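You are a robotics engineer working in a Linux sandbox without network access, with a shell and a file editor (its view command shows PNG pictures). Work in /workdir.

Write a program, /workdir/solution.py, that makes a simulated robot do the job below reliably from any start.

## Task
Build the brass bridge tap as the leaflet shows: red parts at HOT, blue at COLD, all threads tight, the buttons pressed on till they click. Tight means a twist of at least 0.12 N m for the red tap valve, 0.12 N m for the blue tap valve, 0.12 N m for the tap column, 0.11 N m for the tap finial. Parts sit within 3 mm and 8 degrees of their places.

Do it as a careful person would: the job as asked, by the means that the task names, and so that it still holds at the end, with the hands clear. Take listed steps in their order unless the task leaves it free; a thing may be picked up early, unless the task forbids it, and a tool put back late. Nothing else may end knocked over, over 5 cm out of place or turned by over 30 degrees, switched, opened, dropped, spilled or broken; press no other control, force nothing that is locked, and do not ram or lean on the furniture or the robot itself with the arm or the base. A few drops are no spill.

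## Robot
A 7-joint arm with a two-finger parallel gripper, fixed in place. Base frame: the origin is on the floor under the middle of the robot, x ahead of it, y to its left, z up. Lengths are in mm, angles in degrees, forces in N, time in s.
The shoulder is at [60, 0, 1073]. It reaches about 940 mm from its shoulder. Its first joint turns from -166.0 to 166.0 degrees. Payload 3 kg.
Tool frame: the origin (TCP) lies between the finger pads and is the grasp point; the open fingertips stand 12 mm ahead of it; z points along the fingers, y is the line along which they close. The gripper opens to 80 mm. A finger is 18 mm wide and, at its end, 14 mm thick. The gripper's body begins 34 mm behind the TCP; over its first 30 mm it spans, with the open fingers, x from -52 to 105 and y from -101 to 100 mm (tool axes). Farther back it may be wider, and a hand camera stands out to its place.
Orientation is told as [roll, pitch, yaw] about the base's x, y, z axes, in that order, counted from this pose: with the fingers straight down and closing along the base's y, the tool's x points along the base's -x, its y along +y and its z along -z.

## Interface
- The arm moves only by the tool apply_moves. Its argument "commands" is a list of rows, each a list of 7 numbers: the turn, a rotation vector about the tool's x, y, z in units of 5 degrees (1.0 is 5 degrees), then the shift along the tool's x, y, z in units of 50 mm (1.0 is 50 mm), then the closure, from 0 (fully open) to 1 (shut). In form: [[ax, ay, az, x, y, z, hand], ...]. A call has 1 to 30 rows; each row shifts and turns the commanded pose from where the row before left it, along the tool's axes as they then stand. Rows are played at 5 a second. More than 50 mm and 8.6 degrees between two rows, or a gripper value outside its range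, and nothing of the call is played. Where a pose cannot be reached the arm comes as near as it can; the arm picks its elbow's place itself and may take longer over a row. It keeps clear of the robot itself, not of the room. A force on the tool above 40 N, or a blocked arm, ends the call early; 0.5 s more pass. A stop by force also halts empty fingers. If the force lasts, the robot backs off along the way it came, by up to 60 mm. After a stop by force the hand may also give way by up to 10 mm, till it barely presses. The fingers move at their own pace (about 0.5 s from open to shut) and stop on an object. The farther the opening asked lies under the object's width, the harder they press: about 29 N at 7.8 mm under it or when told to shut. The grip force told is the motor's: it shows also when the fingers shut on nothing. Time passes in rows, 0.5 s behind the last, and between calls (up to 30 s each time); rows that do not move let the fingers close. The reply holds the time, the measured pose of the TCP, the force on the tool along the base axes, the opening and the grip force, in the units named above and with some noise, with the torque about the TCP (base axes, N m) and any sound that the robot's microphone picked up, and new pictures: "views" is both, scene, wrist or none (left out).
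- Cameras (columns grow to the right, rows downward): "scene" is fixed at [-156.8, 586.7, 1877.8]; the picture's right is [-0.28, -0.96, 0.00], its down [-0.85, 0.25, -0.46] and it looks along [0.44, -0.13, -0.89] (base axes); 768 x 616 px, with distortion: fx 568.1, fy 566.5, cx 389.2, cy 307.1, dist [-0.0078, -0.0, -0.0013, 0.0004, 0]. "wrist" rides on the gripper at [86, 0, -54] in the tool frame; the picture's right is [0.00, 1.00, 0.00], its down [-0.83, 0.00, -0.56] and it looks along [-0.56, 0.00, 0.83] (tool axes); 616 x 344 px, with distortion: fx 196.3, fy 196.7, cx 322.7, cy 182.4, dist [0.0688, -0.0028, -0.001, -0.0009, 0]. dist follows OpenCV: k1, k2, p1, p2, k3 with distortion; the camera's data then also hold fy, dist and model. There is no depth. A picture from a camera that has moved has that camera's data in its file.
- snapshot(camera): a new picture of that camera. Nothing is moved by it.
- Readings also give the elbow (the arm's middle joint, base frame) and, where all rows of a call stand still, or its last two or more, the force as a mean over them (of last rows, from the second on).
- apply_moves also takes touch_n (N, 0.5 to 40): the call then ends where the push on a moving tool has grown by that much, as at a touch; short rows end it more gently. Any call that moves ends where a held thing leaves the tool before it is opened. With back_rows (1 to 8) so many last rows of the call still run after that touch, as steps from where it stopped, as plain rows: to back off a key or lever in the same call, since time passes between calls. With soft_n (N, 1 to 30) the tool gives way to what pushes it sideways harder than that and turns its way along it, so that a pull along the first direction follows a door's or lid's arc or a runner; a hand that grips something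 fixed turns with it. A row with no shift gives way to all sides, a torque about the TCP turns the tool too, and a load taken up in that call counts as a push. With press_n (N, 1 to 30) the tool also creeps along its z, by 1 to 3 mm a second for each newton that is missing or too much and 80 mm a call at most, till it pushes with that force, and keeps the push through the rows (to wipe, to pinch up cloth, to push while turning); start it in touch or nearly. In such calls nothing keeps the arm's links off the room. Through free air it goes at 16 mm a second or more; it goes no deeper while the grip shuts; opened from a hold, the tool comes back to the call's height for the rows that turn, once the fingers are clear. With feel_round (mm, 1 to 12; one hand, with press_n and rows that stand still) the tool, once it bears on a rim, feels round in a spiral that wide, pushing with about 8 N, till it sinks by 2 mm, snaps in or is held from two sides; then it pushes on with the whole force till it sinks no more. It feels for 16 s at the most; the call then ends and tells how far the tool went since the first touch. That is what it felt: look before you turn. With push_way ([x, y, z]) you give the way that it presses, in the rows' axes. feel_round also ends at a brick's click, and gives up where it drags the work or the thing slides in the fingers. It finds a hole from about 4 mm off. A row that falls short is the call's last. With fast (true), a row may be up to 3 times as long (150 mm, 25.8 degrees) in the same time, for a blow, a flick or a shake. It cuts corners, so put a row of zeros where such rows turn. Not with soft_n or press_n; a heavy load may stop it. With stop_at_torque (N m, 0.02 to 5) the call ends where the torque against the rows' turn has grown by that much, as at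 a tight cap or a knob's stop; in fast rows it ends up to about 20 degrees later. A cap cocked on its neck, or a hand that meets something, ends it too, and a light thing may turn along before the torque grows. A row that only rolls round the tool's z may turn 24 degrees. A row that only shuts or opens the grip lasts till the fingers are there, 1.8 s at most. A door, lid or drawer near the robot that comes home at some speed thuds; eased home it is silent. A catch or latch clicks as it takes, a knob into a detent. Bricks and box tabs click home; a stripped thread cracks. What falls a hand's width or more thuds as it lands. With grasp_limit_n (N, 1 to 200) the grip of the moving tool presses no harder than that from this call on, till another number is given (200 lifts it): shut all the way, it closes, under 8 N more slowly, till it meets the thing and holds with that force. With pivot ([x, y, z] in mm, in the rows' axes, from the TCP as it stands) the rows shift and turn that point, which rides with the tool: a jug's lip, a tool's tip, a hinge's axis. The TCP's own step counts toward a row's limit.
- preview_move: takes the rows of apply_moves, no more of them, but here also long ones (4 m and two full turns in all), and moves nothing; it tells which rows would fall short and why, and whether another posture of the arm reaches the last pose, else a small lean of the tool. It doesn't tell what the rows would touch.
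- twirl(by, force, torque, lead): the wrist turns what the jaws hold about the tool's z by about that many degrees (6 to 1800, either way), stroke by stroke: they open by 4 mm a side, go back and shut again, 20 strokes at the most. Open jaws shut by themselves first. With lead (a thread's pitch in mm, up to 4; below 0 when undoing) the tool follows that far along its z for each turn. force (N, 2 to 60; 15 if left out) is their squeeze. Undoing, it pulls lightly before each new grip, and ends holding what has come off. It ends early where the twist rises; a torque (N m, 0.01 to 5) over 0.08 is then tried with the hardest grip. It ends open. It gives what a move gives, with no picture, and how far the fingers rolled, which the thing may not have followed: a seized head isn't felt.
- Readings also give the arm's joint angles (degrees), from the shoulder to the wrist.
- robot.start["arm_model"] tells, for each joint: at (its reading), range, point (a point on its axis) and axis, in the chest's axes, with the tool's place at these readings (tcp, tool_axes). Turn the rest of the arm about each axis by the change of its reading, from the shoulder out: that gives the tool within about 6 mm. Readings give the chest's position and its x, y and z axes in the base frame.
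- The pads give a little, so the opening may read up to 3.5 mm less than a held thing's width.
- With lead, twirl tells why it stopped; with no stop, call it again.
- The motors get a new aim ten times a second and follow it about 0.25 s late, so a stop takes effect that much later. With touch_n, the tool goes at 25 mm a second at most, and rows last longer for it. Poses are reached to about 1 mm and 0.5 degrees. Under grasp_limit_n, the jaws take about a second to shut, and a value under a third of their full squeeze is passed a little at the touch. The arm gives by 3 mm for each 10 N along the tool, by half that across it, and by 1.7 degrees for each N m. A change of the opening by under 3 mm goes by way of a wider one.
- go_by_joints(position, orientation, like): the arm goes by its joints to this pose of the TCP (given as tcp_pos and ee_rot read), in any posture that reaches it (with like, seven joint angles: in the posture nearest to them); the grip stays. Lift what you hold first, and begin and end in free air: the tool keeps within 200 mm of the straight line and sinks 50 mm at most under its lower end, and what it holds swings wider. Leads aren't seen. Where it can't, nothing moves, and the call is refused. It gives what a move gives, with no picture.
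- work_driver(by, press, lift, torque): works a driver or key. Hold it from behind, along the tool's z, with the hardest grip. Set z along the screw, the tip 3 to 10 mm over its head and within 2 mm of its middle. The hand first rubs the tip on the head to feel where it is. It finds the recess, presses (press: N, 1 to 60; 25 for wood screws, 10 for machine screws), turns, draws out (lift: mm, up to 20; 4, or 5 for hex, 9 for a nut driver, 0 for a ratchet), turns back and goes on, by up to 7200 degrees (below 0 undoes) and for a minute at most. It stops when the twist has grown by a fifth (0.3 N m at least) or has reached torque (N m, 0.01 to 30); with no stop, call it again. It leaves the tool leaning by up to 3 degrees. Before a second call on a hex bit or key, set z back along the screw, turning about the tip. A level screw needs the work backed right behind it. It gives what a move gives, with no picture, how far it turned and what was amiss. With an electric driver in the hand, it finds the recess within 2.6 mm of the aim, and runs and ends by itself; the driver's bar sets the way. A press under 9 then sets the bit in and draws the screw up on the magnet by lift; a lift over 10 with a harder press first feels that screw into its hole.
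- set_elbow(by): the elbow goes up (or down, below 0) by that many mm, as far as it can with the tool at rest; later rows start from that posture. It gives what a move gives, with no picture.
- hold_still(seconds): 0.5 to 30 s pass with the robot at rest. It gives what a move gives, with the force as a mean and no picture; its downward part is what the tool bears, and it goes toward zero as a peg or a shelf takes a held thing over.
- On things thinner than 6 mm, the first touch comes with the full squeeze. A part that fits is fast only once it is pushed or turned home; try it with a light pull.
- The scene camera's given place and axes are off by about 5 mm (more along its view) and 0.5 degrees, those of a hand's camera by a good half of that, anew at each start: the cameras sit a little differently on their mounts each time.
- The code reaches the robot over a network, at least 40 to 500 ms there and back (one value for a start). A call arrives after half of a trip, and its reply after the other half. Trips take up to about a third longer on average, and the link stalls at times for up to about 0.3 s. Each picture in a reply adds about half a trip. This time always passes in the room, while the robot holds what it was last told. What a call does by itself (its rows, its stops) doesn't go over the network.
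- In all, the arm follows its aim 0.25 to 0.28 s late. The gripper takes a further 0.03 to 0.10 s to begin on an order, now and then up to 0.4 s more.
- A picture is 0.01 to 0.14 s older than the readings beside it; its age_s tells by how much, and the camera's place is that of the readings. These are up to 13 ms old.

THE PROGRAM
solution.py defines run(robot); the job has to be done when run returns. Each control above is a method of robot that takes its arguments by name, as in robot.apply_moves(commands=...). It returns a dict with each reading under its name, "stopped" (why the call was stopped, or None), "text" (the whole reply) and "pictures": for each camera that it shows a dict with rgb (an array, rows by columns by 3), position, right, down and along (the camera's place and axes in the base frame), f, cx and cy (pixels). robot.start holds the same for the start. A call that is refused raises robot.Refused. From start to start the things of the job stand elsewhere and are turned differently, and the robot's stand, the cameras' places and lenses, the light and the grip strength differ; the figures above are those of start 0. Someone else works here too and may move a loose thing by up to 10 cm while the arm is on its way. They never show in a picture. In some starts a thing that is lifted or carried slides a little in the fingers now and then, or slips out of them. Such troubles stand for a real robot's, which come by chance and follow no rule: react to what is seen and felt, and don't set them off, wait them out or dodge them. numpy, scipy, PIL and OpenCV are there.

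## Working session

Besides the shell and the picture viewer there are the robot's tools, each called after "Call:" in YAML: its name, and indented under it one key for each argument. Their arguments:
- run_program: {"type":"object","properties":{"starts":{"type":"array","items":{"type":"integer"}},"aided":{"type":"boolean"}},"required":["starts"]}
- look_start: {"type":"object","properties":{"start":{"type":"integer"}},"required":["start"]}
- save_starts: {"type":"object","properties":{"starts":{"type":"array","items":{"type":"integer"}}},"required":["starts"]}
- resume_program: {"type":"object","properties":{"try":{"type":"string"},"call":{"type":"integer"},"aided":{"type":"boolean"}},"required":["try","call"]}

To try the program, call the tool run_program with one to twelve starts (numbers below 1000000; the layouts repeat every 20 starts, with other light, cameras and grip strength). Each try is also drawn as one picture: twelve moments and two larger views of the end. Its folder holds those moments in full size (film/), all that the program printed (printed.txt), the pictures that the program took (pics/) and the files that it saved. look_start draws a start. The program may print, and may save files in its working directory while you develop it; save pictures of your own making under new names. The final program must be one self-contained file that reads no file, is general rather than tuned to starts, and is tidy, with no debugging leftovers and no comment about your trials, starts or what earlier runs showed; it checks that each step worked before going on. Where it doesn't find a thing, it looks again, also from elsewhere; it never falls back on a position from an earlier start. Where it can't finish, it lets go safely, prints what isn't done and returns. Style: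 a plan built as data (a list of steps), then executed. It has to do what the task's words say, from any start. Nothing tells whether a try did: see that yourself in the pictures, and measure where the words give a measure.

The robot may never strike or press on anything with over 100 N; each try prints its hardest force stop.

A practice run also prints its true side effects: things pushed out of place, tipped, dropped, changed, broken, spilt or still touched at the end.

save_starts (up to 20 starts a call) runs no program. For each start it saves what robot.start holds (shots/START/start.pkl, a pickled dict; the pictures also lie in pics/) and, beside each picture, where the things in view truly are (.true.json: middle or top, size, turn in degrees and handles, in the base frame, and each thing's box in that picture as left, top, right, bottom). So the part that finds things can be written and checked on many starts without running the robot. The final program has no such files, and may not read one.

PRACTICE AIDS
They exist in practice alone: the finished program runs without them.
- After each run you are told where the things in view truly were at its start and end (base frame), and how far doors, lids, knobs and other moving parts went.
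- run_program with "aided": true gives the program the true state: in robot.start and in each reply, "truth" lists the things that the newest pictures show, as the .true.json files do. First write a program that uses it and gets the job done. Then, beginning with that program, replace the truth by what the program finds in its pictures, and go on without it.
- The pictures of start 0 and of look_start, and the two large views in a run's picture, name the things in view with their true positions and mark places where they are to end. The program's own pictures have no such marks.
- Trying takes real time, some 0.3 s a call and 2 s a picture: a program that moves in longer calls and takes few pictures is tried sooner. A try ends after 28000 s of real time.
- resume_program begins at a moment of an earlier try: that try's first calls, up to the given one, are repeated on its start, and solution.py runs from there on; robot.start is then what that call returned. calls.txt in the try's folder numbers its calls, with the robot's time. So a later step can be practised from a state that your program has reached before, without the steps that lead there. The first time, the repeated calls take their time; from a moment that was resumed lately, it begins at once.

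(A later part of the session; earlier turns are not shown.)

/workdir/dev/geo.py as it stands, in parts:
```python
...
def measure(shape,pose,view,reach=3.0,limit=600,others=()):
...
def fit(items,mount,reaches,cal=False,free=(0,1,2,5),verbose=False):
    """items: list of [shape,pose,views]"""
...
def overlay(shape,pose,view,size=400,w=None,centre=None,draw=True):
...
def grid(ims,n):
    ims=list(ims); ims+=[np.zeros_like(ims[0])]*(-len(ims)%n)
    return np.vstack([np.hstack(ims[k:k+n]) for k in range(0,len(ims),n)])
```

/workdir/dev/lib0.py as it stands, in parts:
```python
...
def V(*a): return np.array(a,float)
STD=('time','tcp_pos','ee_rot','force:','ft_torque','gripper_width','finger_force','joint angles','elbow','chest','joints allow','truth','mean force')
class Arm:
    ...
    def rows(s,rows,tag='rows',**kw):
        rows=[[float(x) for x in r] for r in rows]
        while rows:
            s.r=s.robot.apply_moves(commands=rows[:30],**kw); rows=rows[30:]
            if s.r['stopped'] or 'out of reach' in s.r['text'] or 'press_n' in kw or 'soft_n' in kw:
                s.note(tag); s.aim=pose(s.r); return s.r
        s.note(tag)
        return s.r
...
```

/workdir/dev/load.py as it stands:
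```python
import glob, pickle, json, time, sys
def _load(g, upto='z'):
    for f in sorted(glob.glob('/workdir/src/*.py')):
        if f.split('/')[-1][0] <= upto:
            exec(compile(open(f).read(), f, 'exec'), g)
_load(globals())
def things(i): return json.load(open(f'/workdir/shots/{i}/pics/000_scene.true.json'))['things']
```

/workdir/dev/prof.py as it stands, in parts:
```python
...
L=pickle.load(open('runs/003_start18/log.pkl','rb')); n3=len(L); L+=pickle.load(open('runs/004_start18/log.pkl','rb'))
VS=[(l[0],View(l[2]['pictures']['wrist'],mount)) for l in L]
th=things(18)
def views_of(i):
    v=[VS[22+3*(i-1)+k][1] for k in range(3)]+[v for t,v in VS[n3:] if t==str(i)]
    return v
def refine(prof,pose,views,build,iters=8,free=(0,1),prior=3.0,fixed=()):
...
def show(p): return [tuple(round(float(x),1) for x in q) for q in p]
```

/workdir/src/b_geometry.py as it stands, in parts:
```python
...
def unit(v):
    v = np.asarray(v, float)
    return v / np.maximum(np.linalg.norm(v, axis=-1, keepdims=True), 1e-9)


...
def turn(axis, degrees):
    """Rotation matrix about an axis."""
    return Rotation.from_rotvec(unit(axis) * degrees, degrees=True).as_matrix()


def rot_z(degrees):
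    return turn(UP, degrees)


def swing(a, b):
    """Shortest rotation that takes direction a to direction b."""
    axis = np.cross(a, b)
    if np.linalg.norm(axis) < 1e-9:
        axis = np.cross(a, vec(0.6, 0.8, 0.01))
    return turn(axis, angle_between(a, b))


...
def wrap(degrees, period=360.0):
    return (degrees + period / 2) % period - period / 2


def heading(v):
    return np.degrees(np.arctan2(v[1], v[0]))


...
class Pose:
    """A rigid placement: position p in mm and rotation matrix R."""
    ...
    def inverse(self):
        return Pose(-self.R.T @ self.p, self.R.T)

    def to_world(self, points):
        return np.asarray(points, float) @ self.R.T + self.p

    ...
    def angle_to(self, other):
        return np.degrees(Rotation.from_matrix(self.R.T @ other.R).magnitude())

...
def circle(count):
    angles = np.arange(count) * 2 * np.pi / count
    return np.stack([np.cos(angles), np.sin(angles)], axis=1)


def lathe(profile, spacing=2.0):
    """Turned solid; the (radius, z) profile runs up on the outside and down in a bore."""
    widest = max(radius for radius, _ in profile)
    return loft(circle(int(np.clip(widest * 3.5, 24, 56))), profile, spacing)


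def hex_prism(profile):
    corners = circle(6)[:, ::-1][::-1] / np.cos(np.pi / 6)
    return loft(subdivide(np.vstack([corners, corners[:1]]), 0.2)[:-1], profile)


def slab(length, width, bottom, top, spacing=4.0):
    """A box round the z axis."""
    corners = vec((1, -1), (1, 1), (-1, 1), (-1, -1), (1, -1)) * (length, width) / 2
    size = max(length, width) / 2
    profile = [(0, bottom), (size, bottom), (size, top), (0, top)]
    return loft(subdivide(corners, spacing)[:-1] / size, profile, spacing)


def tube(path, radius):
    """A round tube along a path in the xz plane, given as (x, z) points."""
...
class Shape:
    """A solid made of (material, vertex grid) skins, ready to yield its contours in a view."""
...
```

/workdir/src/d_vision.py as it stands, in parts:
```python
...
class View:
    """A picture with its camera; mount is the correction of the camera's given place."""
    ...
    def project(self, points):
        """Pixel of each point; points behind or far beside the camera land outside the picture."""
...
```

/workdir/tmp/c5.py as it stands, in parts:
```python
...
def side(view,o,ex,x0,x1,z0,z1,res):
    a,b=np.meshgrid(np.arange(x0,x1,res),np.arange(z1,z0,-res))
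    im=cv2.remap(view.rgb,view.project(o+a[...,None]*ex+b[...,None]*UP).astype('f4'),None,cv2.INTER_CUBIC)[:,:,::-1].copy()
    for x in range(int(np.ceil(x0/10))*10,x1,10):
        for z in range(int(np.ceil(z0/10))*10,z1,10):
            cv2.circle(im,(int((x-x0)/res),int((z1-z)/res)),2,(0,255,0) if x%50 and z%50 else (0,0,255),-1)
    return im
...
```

View /workdir/tmp/a.png

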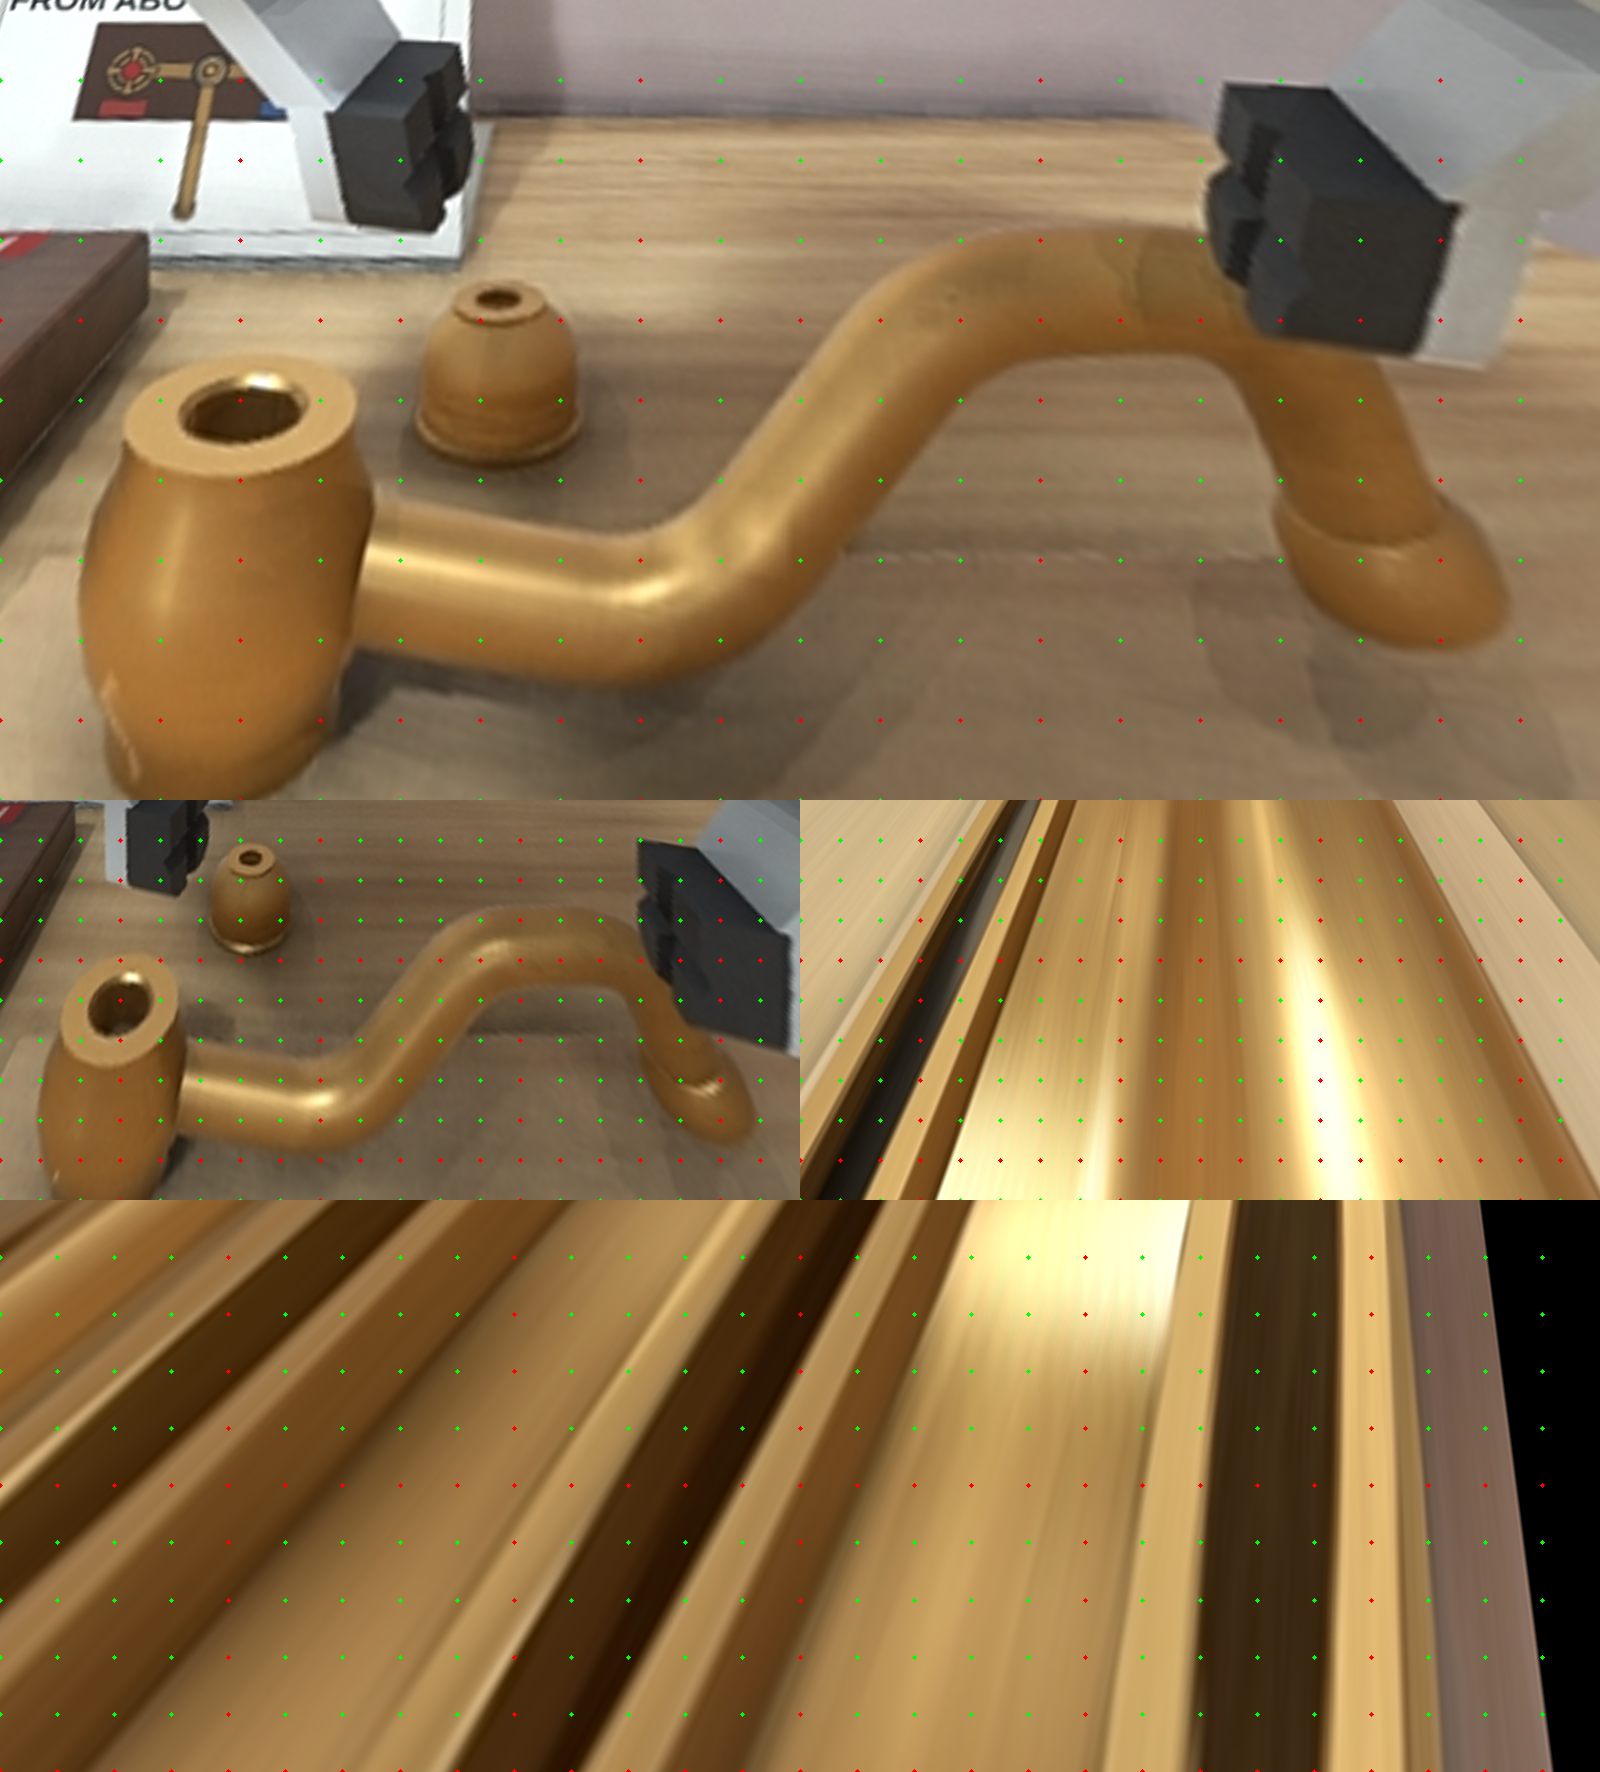

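```bash
cd /workdir; cat > tmp/c6.py <<'EOF'
import sys; sys.path.insert(0,'dev')
from prof import *
from scipy.interpolate import splprep,splev
def smooth(p,n=60):
    tck,u=splprep(np.array(p).T,s=0,k=3); return np.array(splev(np.linspace(0,1,n),tck)).T
out=[]
hub=[(7.5,0),(14,0),(14,2),(16.5,9),(17.5,18),(16.5,27),(14,34),(14,36),(7.7,36),(6.8,35),(6.8,1),(7.5,0)]
path=np.array([(14,19.2),(36.9,17.1),(50,16.5),(59.7,21.2),(68.9,32.9),(78,46),(87.3,55.7),(99,59.6),(114,60.6),(125.3,57.9),(133.9,49.5),(139.6,38.8),(143.2,31),(145,24)])
def build(hub,path):
    sm=smooth(path); d=unit(sm[-1]-sm[-3]); 
    noz=Pose(vec(sm[-1,0],0,sm[-1,1]),swing(UP,-vec(d[0],0,d[1]))).to_world(lathe([(0,0),(9.5,0),(9.5,7),(7.5,8)]))
    return Shape([(BRASS,lathe(hub)),(BRASS,tube(sm,7.5)),(BRASS,noz)],0.8)
vs=views_of(8)
pose=Pose(vec(605.3,-90,917),rot_z(-89)@turn(vec(0,1,0),4))
S=build(hub,path); items=[[S,pose,vs]]; fit(items,mount,[8,6,4,3,3,2],free=range(6)); pose=items[0][1]
p0=path.copy()
for it in range(6):
    hub,pose=refine(hub,pose,vs,lambda h:build(h,path),iters=1,free=range(6),fixed=[(0,1),(1,1),(11,1)],prior=20)
    S=build(hub,path); n=len(path); H=np.eye(2*n)*3; g=np.zeros(2*n)
    for v in vs:
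        m=measure(S,pose,v,2.5,1500); q=m['X'][:,[0,2]]; a,b=path[:-1],path[1:]
        t=np.clip(dot(q[:,None]-a,b-a)/dot(b-a,b-a),0,1); d=np.linalg.norm(a+t[...,None]*(b-a)-q[:,None],axis=2); k=d.argmin(1); i=np.arange(len(k)); t=t[i,k]
        J=np.zeros((len(k),n,2)); N=m['N'][:,[0,2]]; J[i,k]=N*(1-t)[:,None]; J[i,k+1]+=N*t[:,None]; J=J.reshape(len(k),-1)*m['ppm'][:,None]
        w=m['w']/(1+(m['off']/.8)**2)*(q[:,0]>19); H+=J.T@(J*w[:,None]); g+=J.T@(w*m['off'])
    path=path+np.linalg.solve(H,g).reshape(-1,2)
S=build(hub,path)
print(pose.p,pose.tilt,pose.yaw,S.low,S.high,'\n',show(hub),'\n',show(path))
print([np.median(measure(S,pose,v,2.5)['off']).round(2) for v in vs])
cv2.imwrite('tmp/a.png',grid([overlay(S,pose,vs[k],900)[200:700] for k in (3,4,1,5)],2))
# handle, valve
hubh=[(5,0),(9.5,0),(10,0.5),(10,15.5),(9.5,16),(5.3,16),(4.6,15.3),(4.6,0.5),(5,0)]
arm=[(3.8,8),(3.3,14),(3.6,18),(5.3,21),(6,23.5),(5.3,26),(3,28),(0,28.5)]
def bh(hubh,arm): return Shape([(BRASS,lathe(hubh))]+[(BRASS,Pose(vec(0,0,8),rot_z(90*k)@turn(vec(0,1,0),90)).to_world(lathe(arm))) for k in range(4)])
vs=views_of(3); pose=Pose(vec(478.5,65,903.8),rot_z(-123))
S=bh(hubh,arm); items=[[S,pose,vs]]; fit(items,mount,[6,4,3,3,2],free=(0,1,5)); pose=items[0][1]
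hubh,pose=refine(hubh,pose,vs,lambda h:bh(h,arm),iters=4,free=(0,1,5)); S=bh(hubh,arm); print(pose.p,pose.yaw,show(hubh))
out=[overlay(S,pose,vs[k],450) for k in (0,3,4,5)]
pv=[(0,0),(7,0),(8,1),(8,9),(8.5,20),(8.5,25),(7.5,26),(4.5,26),(4.5,57),(3.5,58),(0,58)]
def bv(p): return Shape([(BRASS,lathe(p)),(BRASS,hex_prism([(8,9),(11,9),(11,20),(10.3,21),(8,21)]))])
vs=views_of(12); pose=Pose(vec(449.5,506,903.8),rot_z(-90+30))
S=bv(pv); items=[[S,pose,vs]]; fit(items,mount,[4,3,3,2],free=(0,1,5)); pose=items[0][1]
pv,pose=refine(pv,pose,vs,bv,iters=5,free=(0,1,5)); S=bv(pv); print(pose.p,pose.yaw,show(pv))
out+=[overlay(S,pose,vs[k],450) for k in (0,3,4,5)]
cv2.imwrite('tmp/b.png',grid(out,4))
EOF
python3 tmp/c6.py
```

```text
[605.71099768 -90.32447579 918.00701585] 4.473468872022546 -89.05256990589331 [-1.77632121e+01 -1.77632121e+01 -3.72374551e-05] [154.27164571  17.76321214  68.31199902] 
 [(7.5, -0.0), (14.3, -0.0), (14.1, 2.0), (15.9, 9.2), (17.8, 18.2), (16.3, 26.8), (14.4, 34.0), (14.0, 36.9), (6.9, 35.9), (6.8, 35.0), (7.3, 1.0), (7.5, -0.0)] 
 [(13.9, 16.9), (37.0, 16.0), (50.8, 15.8), (60.4, 19.9), (69.9, 31.9), (78.7, 45.1), (87.8, 55.8), (98.8, 58.9), (114.7, 60.8), (125.2, 58.0), (133.9, 49.7), (139.3, 39.1), (143.8, 33.2), (144.7, 25.2)]
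[np.float64(-0.09), np.float64(0.05), np.float64(-0.09), np.float64(-0.0), np.float64(0.03), np.float64(0.14), np.float64(0.1)]
[478.55189156  65.1379666  903.8       ] -123.42205608370784 [(5.0, 0.0), (9.5, 0.0), (10.8, 0.6), (10.8, 15.5), (11.0, 15.5), (4.8, 15.1), (4.7, 15.1), (4.8, 0.5), (5.0, 0.0)]
[449.5068206  506.66774586 903.8       ] -51.134562456458575 [(-0.0, 0.0), (7.0, 0.0), (8.3, 1.1), (8.0, 9.0), (8.7, 20.0), (8.9, 25.0), (9.0, 26.4), (4.4, 27.5), (4.3, 56.7), (4.0, 57.4), (0.0, 58.0)]
```

View /workdir/tmp/a.png

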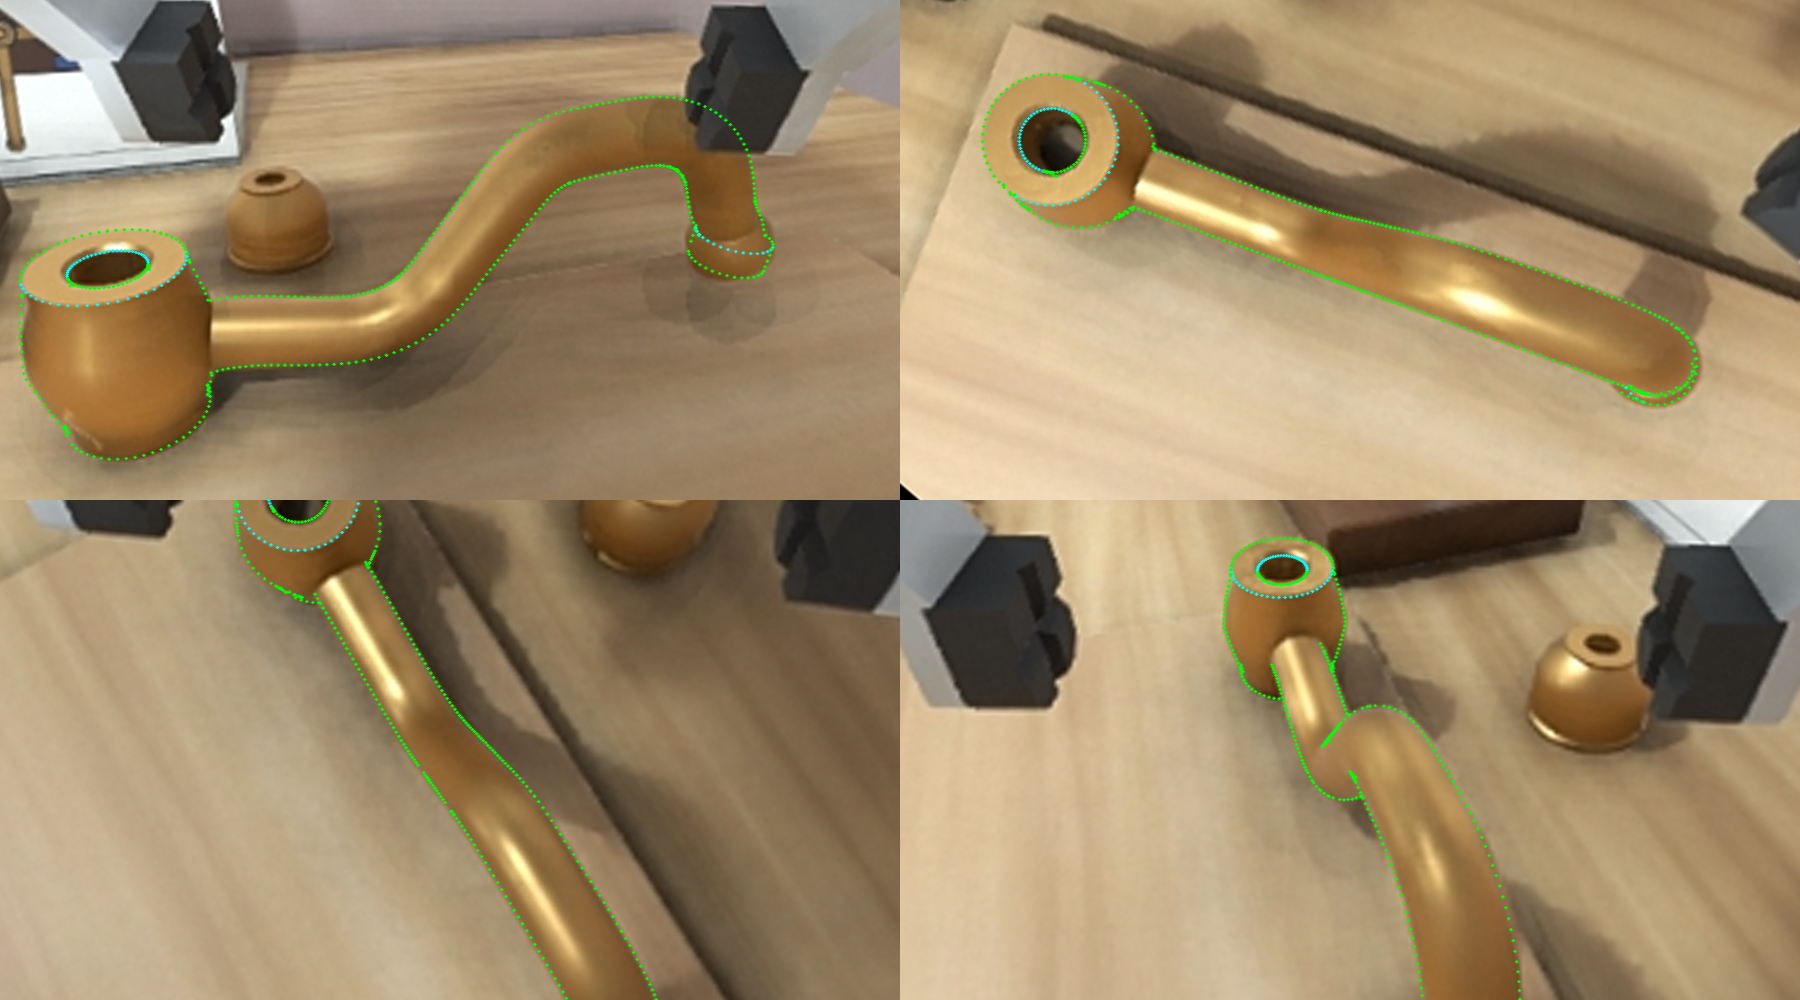

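View /workdir/tmp/b.png

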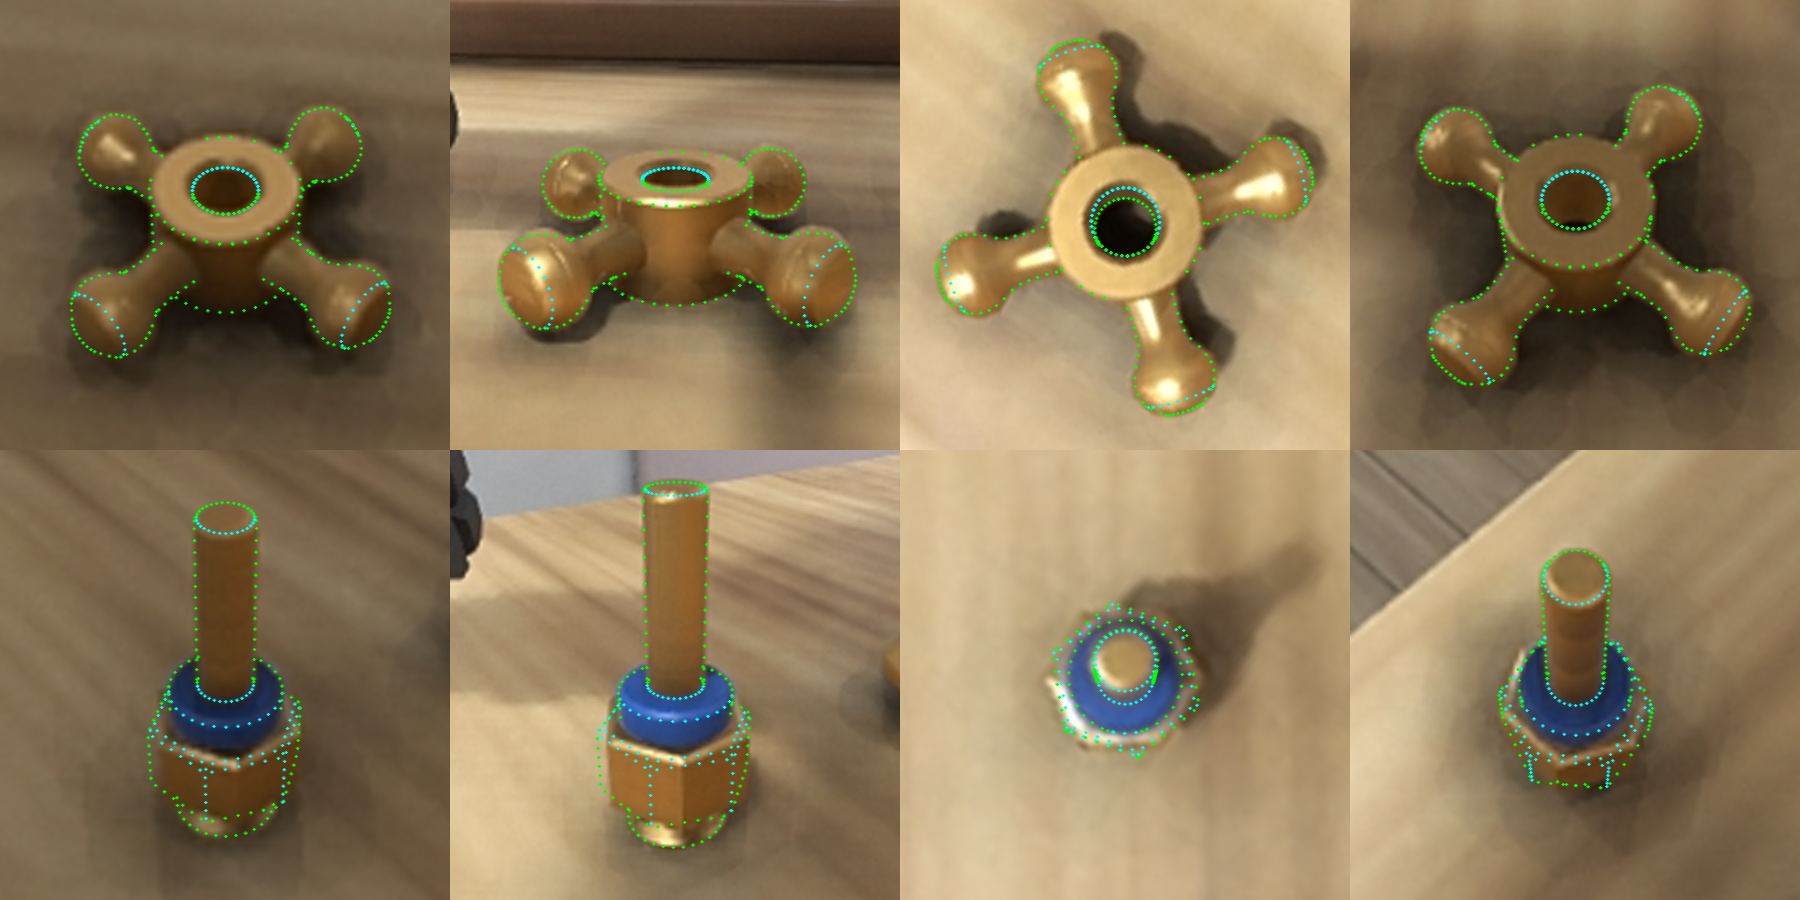

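```bash
cd /workdir; cat > tmp/c7.py <<'EOF'
import sys; sys.path.insert(0,'dev')
from prof import *
bv=[v for t,v in VS if t in('body','post')]+[VS[k][1] for k in (22,24,28,30,52,53,54,49,50,51,64,65,66)]+[v for t,v in VS[n3:] if t in('3','15')]
B=Pose(vec(678.2,108.4,903.7),rot_z(94.58))
post=[(27.5,20),(27.5,22),(16,29),(12,36),(13.5,46),(17,58),(18.5,68),(18.5,80),(18,90),(10.3,90),(9.3,89),(9.3,70)]
mid=[(0,42),(8,44),(14,50),(17,58),(18.5,68),(18.5,80),(18,90),(10.3,90),(9.3,89),(9.3,70)]
b=lambda p: Shape([(BRASS,lathe(p))])
for k in (-1,1):
    p,pose=refine(post,B@Pose((85*k,0,0)),bv,b,iters=8,free=(0,1),prior=10); print(pose.p-(B@Pose((85*k,0,0))).p,show(p))
m,pose=refine(mid,B,bv,b,iters=8,free=(0,1),prior=10); print(show(m))
S=Shape([(BRASS,lathe(p)+(85*k,0,0)) for k in(-1,1)]+[(BRASS,lathe(m)),(BRASS,tube([(-75,56),(75,56)],9)),(WALNUT,slab(270,110,0,20))],1.0)
low=[v for t,v in VS[n3:] if t=='3'][0]
ims=[overlay(S,B,v,900,300)[230:670] for v in (bv[0],low,bv[3],bv[7])]
a,bb=np.meshgrid(np.arange(-150,150,1/3),np.arange(73,-73.5,-1/3))
for v in (bv[2],bv[12]):
    im=cv2.remap(v.rgb,v.project(B.to_world(np.dstack([a,bb,a*0+20]))).astype('f4'),None,cv2.INTER_CUBIC)[:,:,::-1].copy()
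    for x in range(-150,150,10):
        for y in range(-70,71,10): cv2.circle(im,((x+150)*3,(73-y)*3),1,(0,255,0) if x%50 and y%50 else (0,0,255),-1)
    ims.append(im[:440])
cv2.imwrite('tmp/a.png',grid(ims,2))
EOF
python3 tmp/c7.py
```

```text
[0.00212756 0.06166686 0.        ] [(27.6, 20.0), (26.2, 23.4), (14.8, 29.2), (13.4, 36.1), (14.0, 45.9), (16.5, 58.1), (18.4, 68.1), (18.1, 80.0), (18.2, 90.0), (9.4, 88.8), (9.4, 89.0), (9.2, 70.0)]
[ 0.05857256 -0.18087364  0.        ] [(27.6, 20.0), (26.2, 23.2), (15.5, 28.7), (13.6, 36.2), (13.4, 46.0), (16.5, 58.1), (18.0, 68.0), (17.9, 80.0), (18.1, 90.2), (9.3, 89.4), (9.4, 89.0), (9.3, 70.0)]
[(0.0, 42.0), (7.8, 44.2), (12.7, 50.5), (15.7, 58.4), (18.2, 68.2), (18.6, 80.0), (18.2, 90.2), (9.4, 89.0), (9.4, 88.9), (9.1, 70.0)]
```

View /workdir/tmp/a.png

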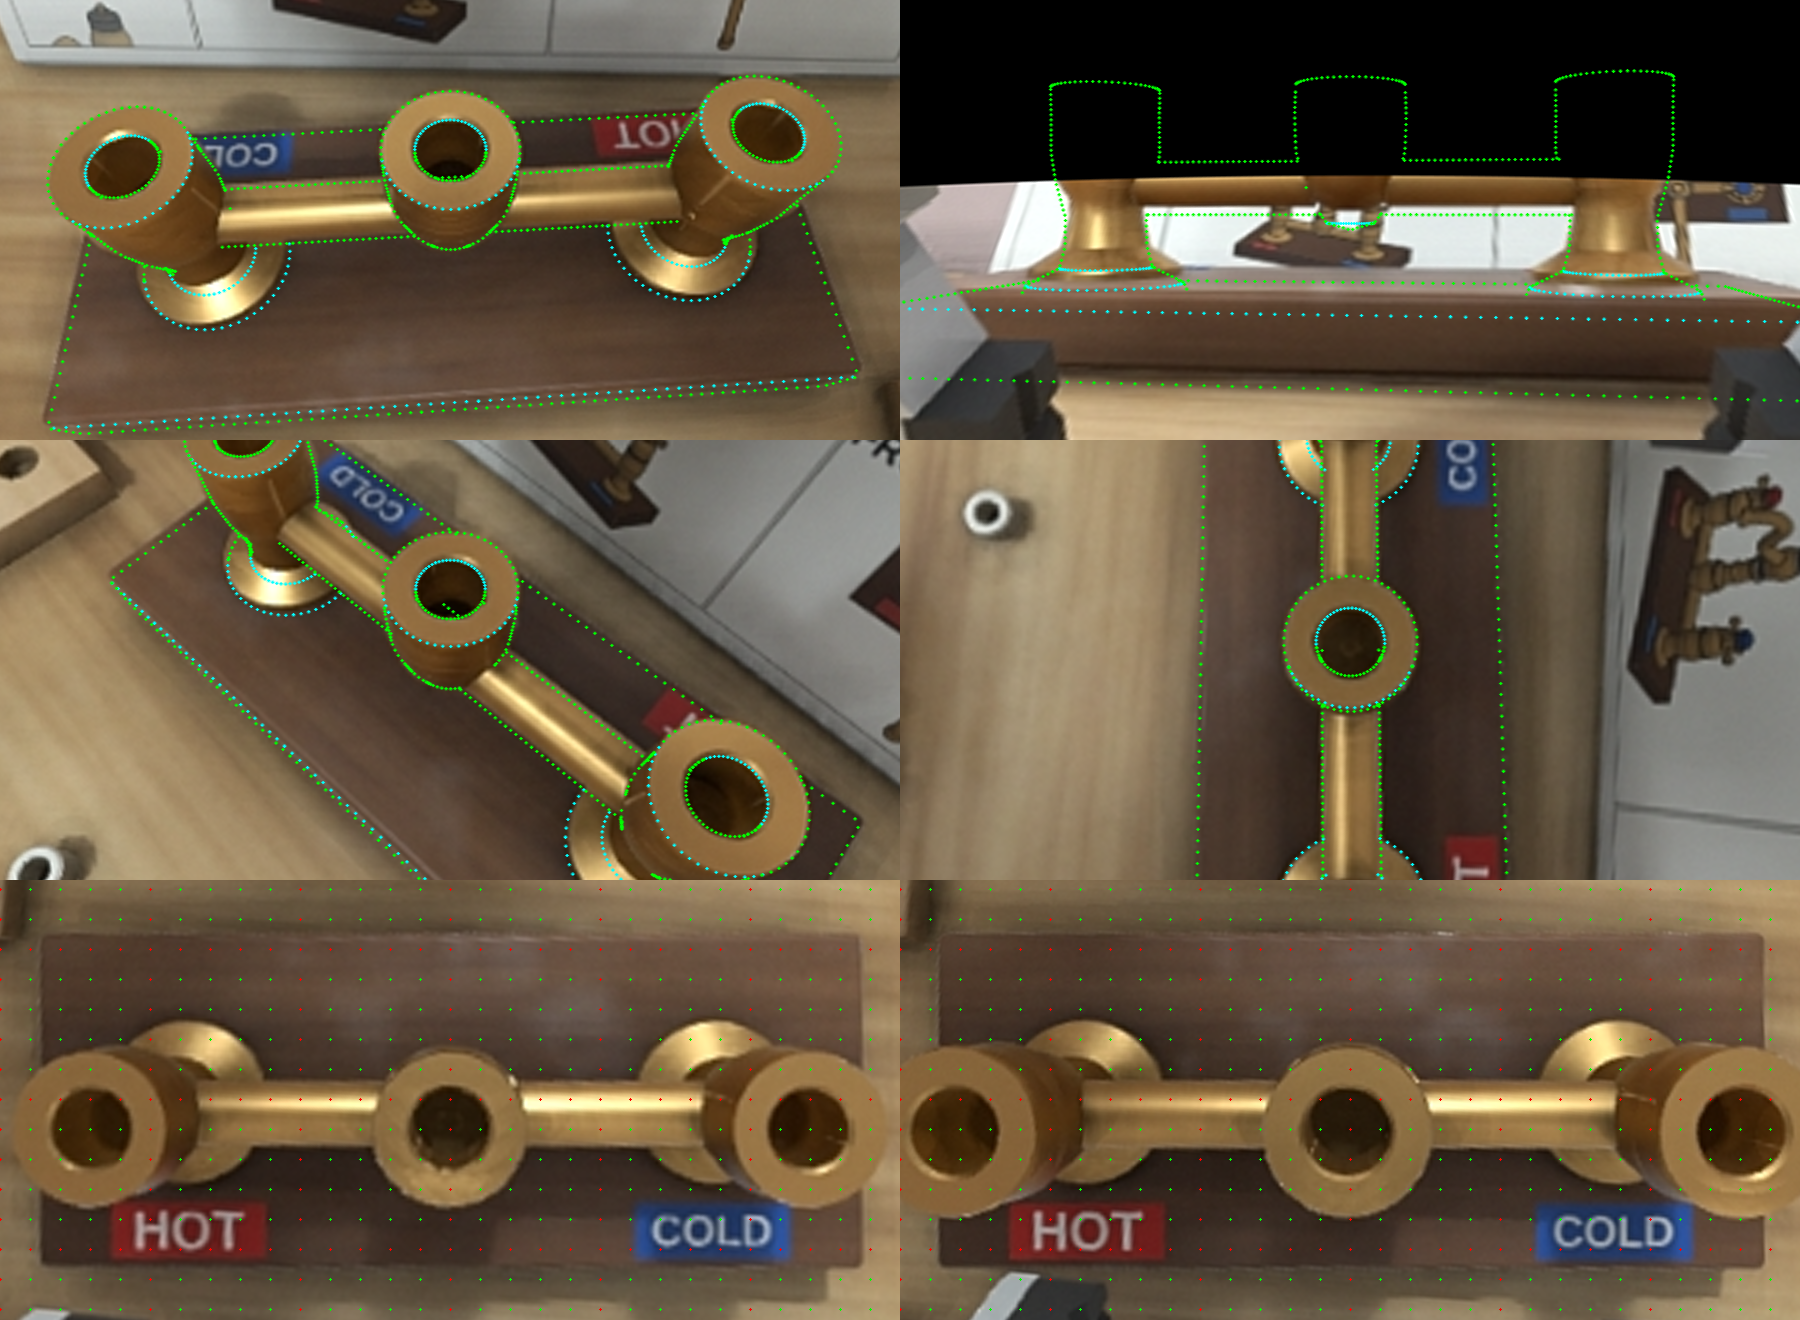

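```bash
cd /workdir; cat > src/c_parts.py <<'EOF'
# ---------------------------------------------------------------- the kit's shapes

POST_SPACING = 85.0
RIM_HEIGHT = 90.0
BASE_SIZE = (270.0, 110.0, 24.0)
LABEL_PLACE = {RED: vec(-85, -43.5, 24), BLUE: vec(85, -43.5, 24)}
SPOUT_PATH = [(14, 16.9), (37, 16.2), (46, 15.6), (52, 16), (57, 17.7), (61.5, 21), (69.9, 31.9),
              (78.7, 45.1), (84, 52), (89, 56.2), (94, 58.2), (100, 59.3), (114.7, 60.7),
              (120.5, 60), (125.5, 57.8), (130, 54.2), (134, 49.3), (140.5, 37.8), (145, 28)]


def body_shape():
    cup = [(16.2, 58), (18.1, 68), (18.1, 90), (9.4, 90), (9.4, 70)]
    post = lathe([(26, 24), (26, 26), (14.8, 31.5), (12.5, 37), (13.4, 46)] + cup)
    skins = [(BRASS, post + (side * POST_SPACING, 0, 0)) for side in (-1, 1)]
    skins += [(BRASS, lathe([(0, 45), (7.8, 46), (12.7, 50.5)] + cup)),
              (BRASS, tube([(-72, 56.5), (-13, 56.5)], 8.2)),
              (BRASS, tube([(13, 56.5), (72, 56.5)], 8.2)),
              (WALNUT, slab(BASE_SIZE[0] - 1, BASE_SIZE[1] - 1, 0, BASE_SIZE[2] - 0.5))]
    return Shape(skins, voxel=1.2)


def seat_shape():
    return Shape([(WHITE, lathe([(4.9, 0), (8, 0), (9, 1), (9, 11), (8, 12), (4.9, 12), (4.9, 0)]))])


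def valve_shape(colour):
    return Shape([(BRASS, lathe([(0, 0), (7.2, 0), (8.2, 1), (8.2, 9)])),
                  (BRASS, hex_prism([(8, 9), (11, 9), (11, 21), (8, 21)])),
                  (colour, lathe([(8.9, 21), (8.9, 26.8), (4.4, 26.8)])),
                  (BRASS, lathe([(4.4, 26.8), (4.4, 56.8), (3.6, 57.8), (0, 57.8)]))])


def cover_shape():
    return Shape([(BRASS, lathe([(14, 0), (17.4, 0), (18.1, 1.6), (17.4, 3), (17.4, 12), (17, 15.8),
                                 (15.7, 19.8), (13.3, 23.4), (10.6, 25.5), (10.6, 27), (5, 27),
                                 (5, 22), (14, 16), (14, 0)]))])


def handle_shape():
    arm = lathe([(3.8, 9), (3.4, 14), (3.7, 18), (5.3, 21), (6, 23.5), (5.3, 26), (3, 28), (0, 28.5)])
    hub = lathe([(4.9, 0), (10.8, 0), (10.8, 15.8), (4.9, 15.8), (4.9, 0)])
    return Shape([(BRASS, hub)] + [
        (BRASS, Pose((0, 0, 8), rot_z(90 * k) @ turn(vec(0, 1, 0), 90)).to_world(arm)) for k in range(4)])


def button_shape(colour):
    return Shape([(BRASS, lathe([(4.6, 8), (4.6, 0), (10.9, 0), (10.9, 3), (10.5, 3)])),
                  (colour, lathe([(10.5, 3), (10.5, 11), (9.4, 13.2), (6.9, 14.7), (3.5, 15.7), (0, 16)]))])


def column_shape():
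    return Shape([(BRASS, lathe([(0, 0), (8, 0), (8, 8.8), (16.4, 8.8), (16.4, 12.2), (11.8, 16.4),
                                 (11.6, 29.7), (13.2, 33.1), (11.4, 37.9), (11.2, 54.1), (14.7, 57.9),
                                 (14.7, 63), (6.1, 63), (6.1, 117.5), (4, 118.3), (3.8, 128),
                                 (0, 128)]))], voxel=0.8)


def seal_shape():
    return Shape([(BLACK, lathe([(6.9, 0), (13.8, 0), (13.8, 8.6), (6.9, 8.6), (6.9, 0)]))])


def spout_shape():
    hub = lathe([(7, 0), (14.2, 0), (14.2, 2), (16.2, 9.2), (17.6, 18.2), (16.3, 26.8), (14.2, 34),
                 (14.2, 36.4), (7, 36.4), (7, 0)])
    nozzle = Pose((145.8, 0, 25), turn(vec(0, 1, 0), -22)).to_world(
        lathe([(0, 0), (9.6, 0), (9.6, 7.5), (7.5, 8.5)]))
    return Shape([(BRASS, hub), (BRASS, tube(SPOUT_PATH, 7.5)), (BRASS, nozzle)], voxel=0.9)


def finial_shape():
    return Shape([(BRASS, lathe([(4, 9), (4, 0), (12.7, 0), (12.7, 10.6), (8.7, 14.7), (4.5, 18.9),
                                 (5, 21), (7.1, 24.3), (7.9, 27.4), (7.3, 29.7), (5.9, 31.8),
                                 (3.2, 34), (0, 35)]))])
EOF
cat > src/g_arm.py <<'EOF'
# ---------------------------------------------------------------- the arm

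DOWNWARD = np.diag([-1.0, 1.0, -1.0])
OPEN_WIDE = 80.0


def tool_axes(yaw, lean=0.0):
    """Fingers down, turned by yaw; a positive lean swings them away from the camera's side."""
    return rot_z(yaw) @ turn(vec(0, 1, 0), -lean) @ DOWNWARD


class Kinematics:
    """The arm's joints as robot.start describes them, for judging poses before going there."""

    def __init__(self, start):
        model = start["arm_model"]
        chest = Pose(start["chest position"], np.array(start["chest axes"]).T)
        self.rest = np.array(model["at"], float)
        self.limits = np.array(model["range"], float)
        self.points = chest.to_world(model["point"])
        self.axes = unit(np.array(model["axis"]) @ chest.R.T)
        self.tool = chest @ Pose(model["tcp"], np.array(model["tool_axes"]).T)
        self.shoulder = self.points[0]

    def bearing(self, point):
        return heading(point - self.shoulder)

    def distance(self, point):
        return np.linalg.norm((point - self.shoulder)[..., :2], axis=-1)

    def lean_and_twist(self, pose):
        """Splits a tool pose into a lean (rotation vector) and the wrist's twist from outward."""
        lean = swing(-UP, pose.axis)
        yaw = heading(-(lean.T @ pose.R[:, 0]))
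        return Rotation.from_matrix(lean).as_rotvec(), wrap(yaw - self.bearing(pose.p) - 45) + 45

    def between(self, a, b, shares):
        """Poses on the straight way from a to b, with the wrist kept off its end stop."""
        (lean_a, twist_a), (lean_b, twist_b) = self.lean_and_twist(a), self.lean_and_twist(b)
        yaw_a = self.bearing(a.p) + twist_a
        yaw_b = self.bearing(a.p) + wrap(self.bearing(b.p) - self.bearing(a.p)) + twist_b
        leans = Rotation.from_rotvec([lean_a + (lean_b - lean_a) * s for s in shares]).as_matrix()
        return [Pose(a.p + (b.p - a.p) * s, lean @ rot_z(yaw_a + (yaw_b - yaw_a) * s) @ DOWNWARD)
                for s, lean in zip(shares, leans)]

    def span(self, a, b):
        """Length in mm and turn in degrees of the way from a to b."""
        poses = self.between(a, b, np.linspace(0, 1, 5))
        return np.linalg.norm(b.p - a.p), sum(p.angle_to(q) for p, q in zip(poses[:-1], poses[1:]))

    def forward(self, joints):
        R = np.tile(np.eye(3), (len(joints), 1, 1))
        shift = np.zeros((len(joints), 3))
        points, axes = [], []
        for point, axis, angles in zip(self.points, self.axes, (joints - self.rest).T):
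            points.append(R @ point + shift)
            axes.append(R @ axis)
            R = R @ Rotation.from_rotvec(angles[:, None] * axis, degrees=True).as_matrix()
            shift = points[-1] - R @ point
        return R @ self.tool.p + shift, R @ self.tool.R, np.stack(points, 1), np.stack(axes, 1)

    def solve(self, poses):
        """Spare travel in degrees of the tightest joint (elbow up), and the joints' places."""
        want_p, want_R = np.array([p.p for p in poses]), np.array([p.R for p in poses])
        joints = np.array([(self.bearing(p.p), 15, 0, 95, 0, 70, -self.lean_and_twist(p)[1]) for p in poses])
        moving = [0, 1, 3, 4, 5, 6]
        for _ in range(22):
            p, R, points, axes = self.forward(joints)
            twist = Rotation.from_matrix(want_R @ R.transpose(0, 2, 1)).as_rotvec()
            error = np.hstack([want_p - p, twist * 300])
            jacobian = np.dstack([np.cross(axes, p[:, None] - points), axes * 300])[:, moving]
            normal = jacobian @ jacobian.transpose(0, 2, 1) + 100 * np.eye(6)
            step = np.degrees(np.linalg.solve(normal, jacobian @ error[..., None]))[..., 0]
            joints[:, moving] += step / np.maximum(np.abs(step).max(1, keepdims=True) / 20, 1)
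            joints[:, 3] = np.maximum(joints[:, 3], STRETCHED_ELBOW)
        spare = np.minimum(joints - self.limits[:, 0], self.limits[:, 1] - joints)
        spare[:, 3] = np.minimum(spare[:, 3], joints[:, 3] - STRETCHED_ELBOW)
        spare[:, 5] = np.minimum(spare[:, 5], joints[:, 5])
        return np.where(np.linalg.norm(error, axis=1) < 2, spare.min(1), -1.0), points


STRETCHED_ELBOW = 28.0


class Arm:
    """Moves the tool along poses and keeps the newest readings."""

    def __init__(self, robot):
        self.robot = robot
        self.kinematics = Kinematics(robot.start)
        self.mount = Pose()
        self._take(robot.start)
        self.aim = self.pose
        self.closure = float(np.clip(1 - self.opening / OPEN_WIDE, 0, 1))

    def _take(self, reply):
        self.reply = reply
        turned = Rotation.from_euler("xyz", reply["ee_rot"], degrees=True).as_matrix()
        self.pose = Pose(reply["tcp_pos"], turned @ DOWNWARD)
        self.opening = reply["gripper_width"]
        self.force = np.array(reply.get("mean force", reply["force"]), float)

    def call(self, name, **arguments):
        """Runs one of the robot's own routines, after which it aims at where it stands."""
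        self._take(getattr(self.robot, name)(**arguments))
        self.aim = self.pose

    def play(self, poses, rest=0, **options):
        """Sends one row a pose and then resting rows; tells whether all of them were played."""
        poses = list(poses)
        poses += [poses[-1] if poses else self.aim] * rest
        for first in range(0, len(poses), 30):
            rows = []
            for pose in poses[first:first + 30]:
                step = self.aim.inverse() @ pose
                spin = Rotation.from_matrix(step.R).as_rotvec(degrees=True)
                rows.append(np.round([*spin / 5, *step.p / 50, self.closure], 6).tolist())
                self.aim = pose
            self._take(self.robot.apply_moves(commands=rows, **options))
            complete = not self.reply["stopped"] and "out of reach" not in self.reply["text"]
            if not complete or "press_n" in options or "soft_n" in options:
                self.aim = self.pose
            if not complete:
                return False
        return True

    def go(self, *waypoints, pace=42.0, rest=0, **options):
        """Goes through the waypoints at pace mm a row at most, easing into each of them."""
        poses, last = [], self.aim
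        for waypoint in waypoints:
            length, angle = self.kinematics.span(last, waypoint)
            rows = max(length / pace, angle / 7.0, 1e-3)
            eased = rows > 1.5
            count = int(np.ceil(rows + eased))
            strides = np.ones(count)
            if eased:
                strides[[0, -1]] = 0.5
            poses += self.kinematics.between(last, waypoint, np.cumsum(strides) / strides.sum())
            last = waypoint
        return self.play(poses, rest, **options)

    def settle(self, goal, within=0.4, tries=4):
        """Corrects what the joints' friction has left of a move; tells the remaining error."""
        for attempt in range(tries + 1):
            error = np.linalg.norm((goal.p - self.pose.p) * (1, 1, 0.5))
            if attempt == tries or (error < within and self.pose.angle_to(goal) < 0.5):
                break
            self.aim = self.pose
            self.play([goal], rest=1)
        return error

    def grip(self, width, **options):
        self.closure = float(np.clip(1 - width / OPEN_WIDE, 0, 1))
        self.play([], rest=2, **options)

    def look(self, camera="wrist"):
        picture = self.robot.snapshot(camera=camera)["pictures"][camera]
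        if camera == "wrist":
            return View(picture, self.mount, self.pose, self.opening)
        return View(picture, Pose())
EOF
cat > dev/logrobot.py <<'EOF'
import pickle, time, numpy as np
STD=('time','tcp_pos','ee_rot','force:','ft_torque','gripper_width','finger_force','joint angles','elbow','chest','joints allow','truth','stops so far')
class Logged:
    """Practice only: writes every call to trace.txt and keeps the pictures."""
    def __init__(s,robot,keep=True):
        s.robot=robot; s.start=robot.start; s.Refused=robot.Refused; s.f=open('trace.txt','w',buffering=1); s.n=0; s.last=robot.start; s.truth={}
        s.pics=open('pics.pkl','wb') if keep else None; s.tag=''; s.t0=time.time(); s.seen=robot.start.get('truth')
    def say(s,*a): print('#',*a,file=s.f)
    def __getattr__(s,name):
        def call(**kw):
            r=getattr(s.robot,name)(**kw); s.n+=1
            if r.get('truth'): s.seen=r['truth']
            opts={k:(v if k!='commands' else len(v)) for k,v in kw.items()}
            if 'tcp_pos' in r:
                s.last=r; extra=[l for l in r['text'].split('\n') if not l.startswith(STD)]
                print(s.n,name[:6],*(f'{k[:5]}={v}' for k,v in opts.items()),f"t={r['time']} p={r['tcp_pos']} r={r['ee_rot']} F={r['force']} T={r['ft_torque']} w={r['gripper_width']} g={r['finger_force']}".replace(', ',','),*extra,file=s.f)
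            else: print(s.n,name,opts,r['text'][:200] if name!='snapshot' else '',file=s.f)
            if s.pics and r.get('pictures'):
                pickle.dump(dict(n=s.n,tag=s.tag,pictures=r['pictures'],truth=r.get('truth'),reading={k:v for k,v in s.last.items() if k not in('pictures','truth')}),s.pics); s.pics.flush()
            return r
        return call
def read_pics(path):
    out=[]
    with open(path+'/pics.pkl','rb') as f:
        while True:
            try: out.append(pickle.load(f))
            except EOFError: return out
def which(robot):
    for i in range(20):
        s=pickle.load(open(f'/workdir/shots/{i}/start.pkl','rb'))
        if np.linalg.norm(np.array(s['tcp_pos'])-robot.start['tcp_pos'])<3: return i
EOF
cat > tmp/k.py <<'EOF'
import sys; sys.path.insert(0,'dev')
from load import *
s=pickle.load(open('shots/18/start.pkl','rb')); K=Kinematics(s)
t=time.time()
for f in (body_shape,seat_shape,cover_shape,handle_shape,column_shape,seal_shape,spout_shape,finial_shape):
    S=f(); print(f.__name__,len(S.mid),len(S.hull),round(time.time()-t,2))
P=[Pose(vec(r+60,0,z),tool_axes(y,l)) for r,z,y,l in ((800,920,0,0),(790,920,0,0),(880,920,0,20),(893,950,0,25),(893,950,0,35),(500,920,0,20),(500,920,0,-40),(500,920,180,-40),(500,920,90,-40),(500,920,-90,-40),(340,920,0,0),(600,1000,90,-90),(600,1000,-90,-90),(600,1000,180,-90),(600,920,200,0),(600,920,-100,0))]
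t=time.time(); print(K.solve(P)[0].round(0),time.time()-t)
EOF
python3 tmp/k.py
```

```text
body_shape 11160 66 0.15
seat_shape 558 124 0.15
cover_shape 2632 392 0.17
handle_shape 2815 294 0.19
column_shape 4928 336 0.22
seal_shape 624 96 0.23
spout_shape 6502 447 0.27
finial_shape 1848 221 0.28
[ 13.  23.  -1.  -1.  24.   8.  71. -26.  44.  44.   8.  63.  63. -81.
   9.  19.] 0.029681921005249023
```

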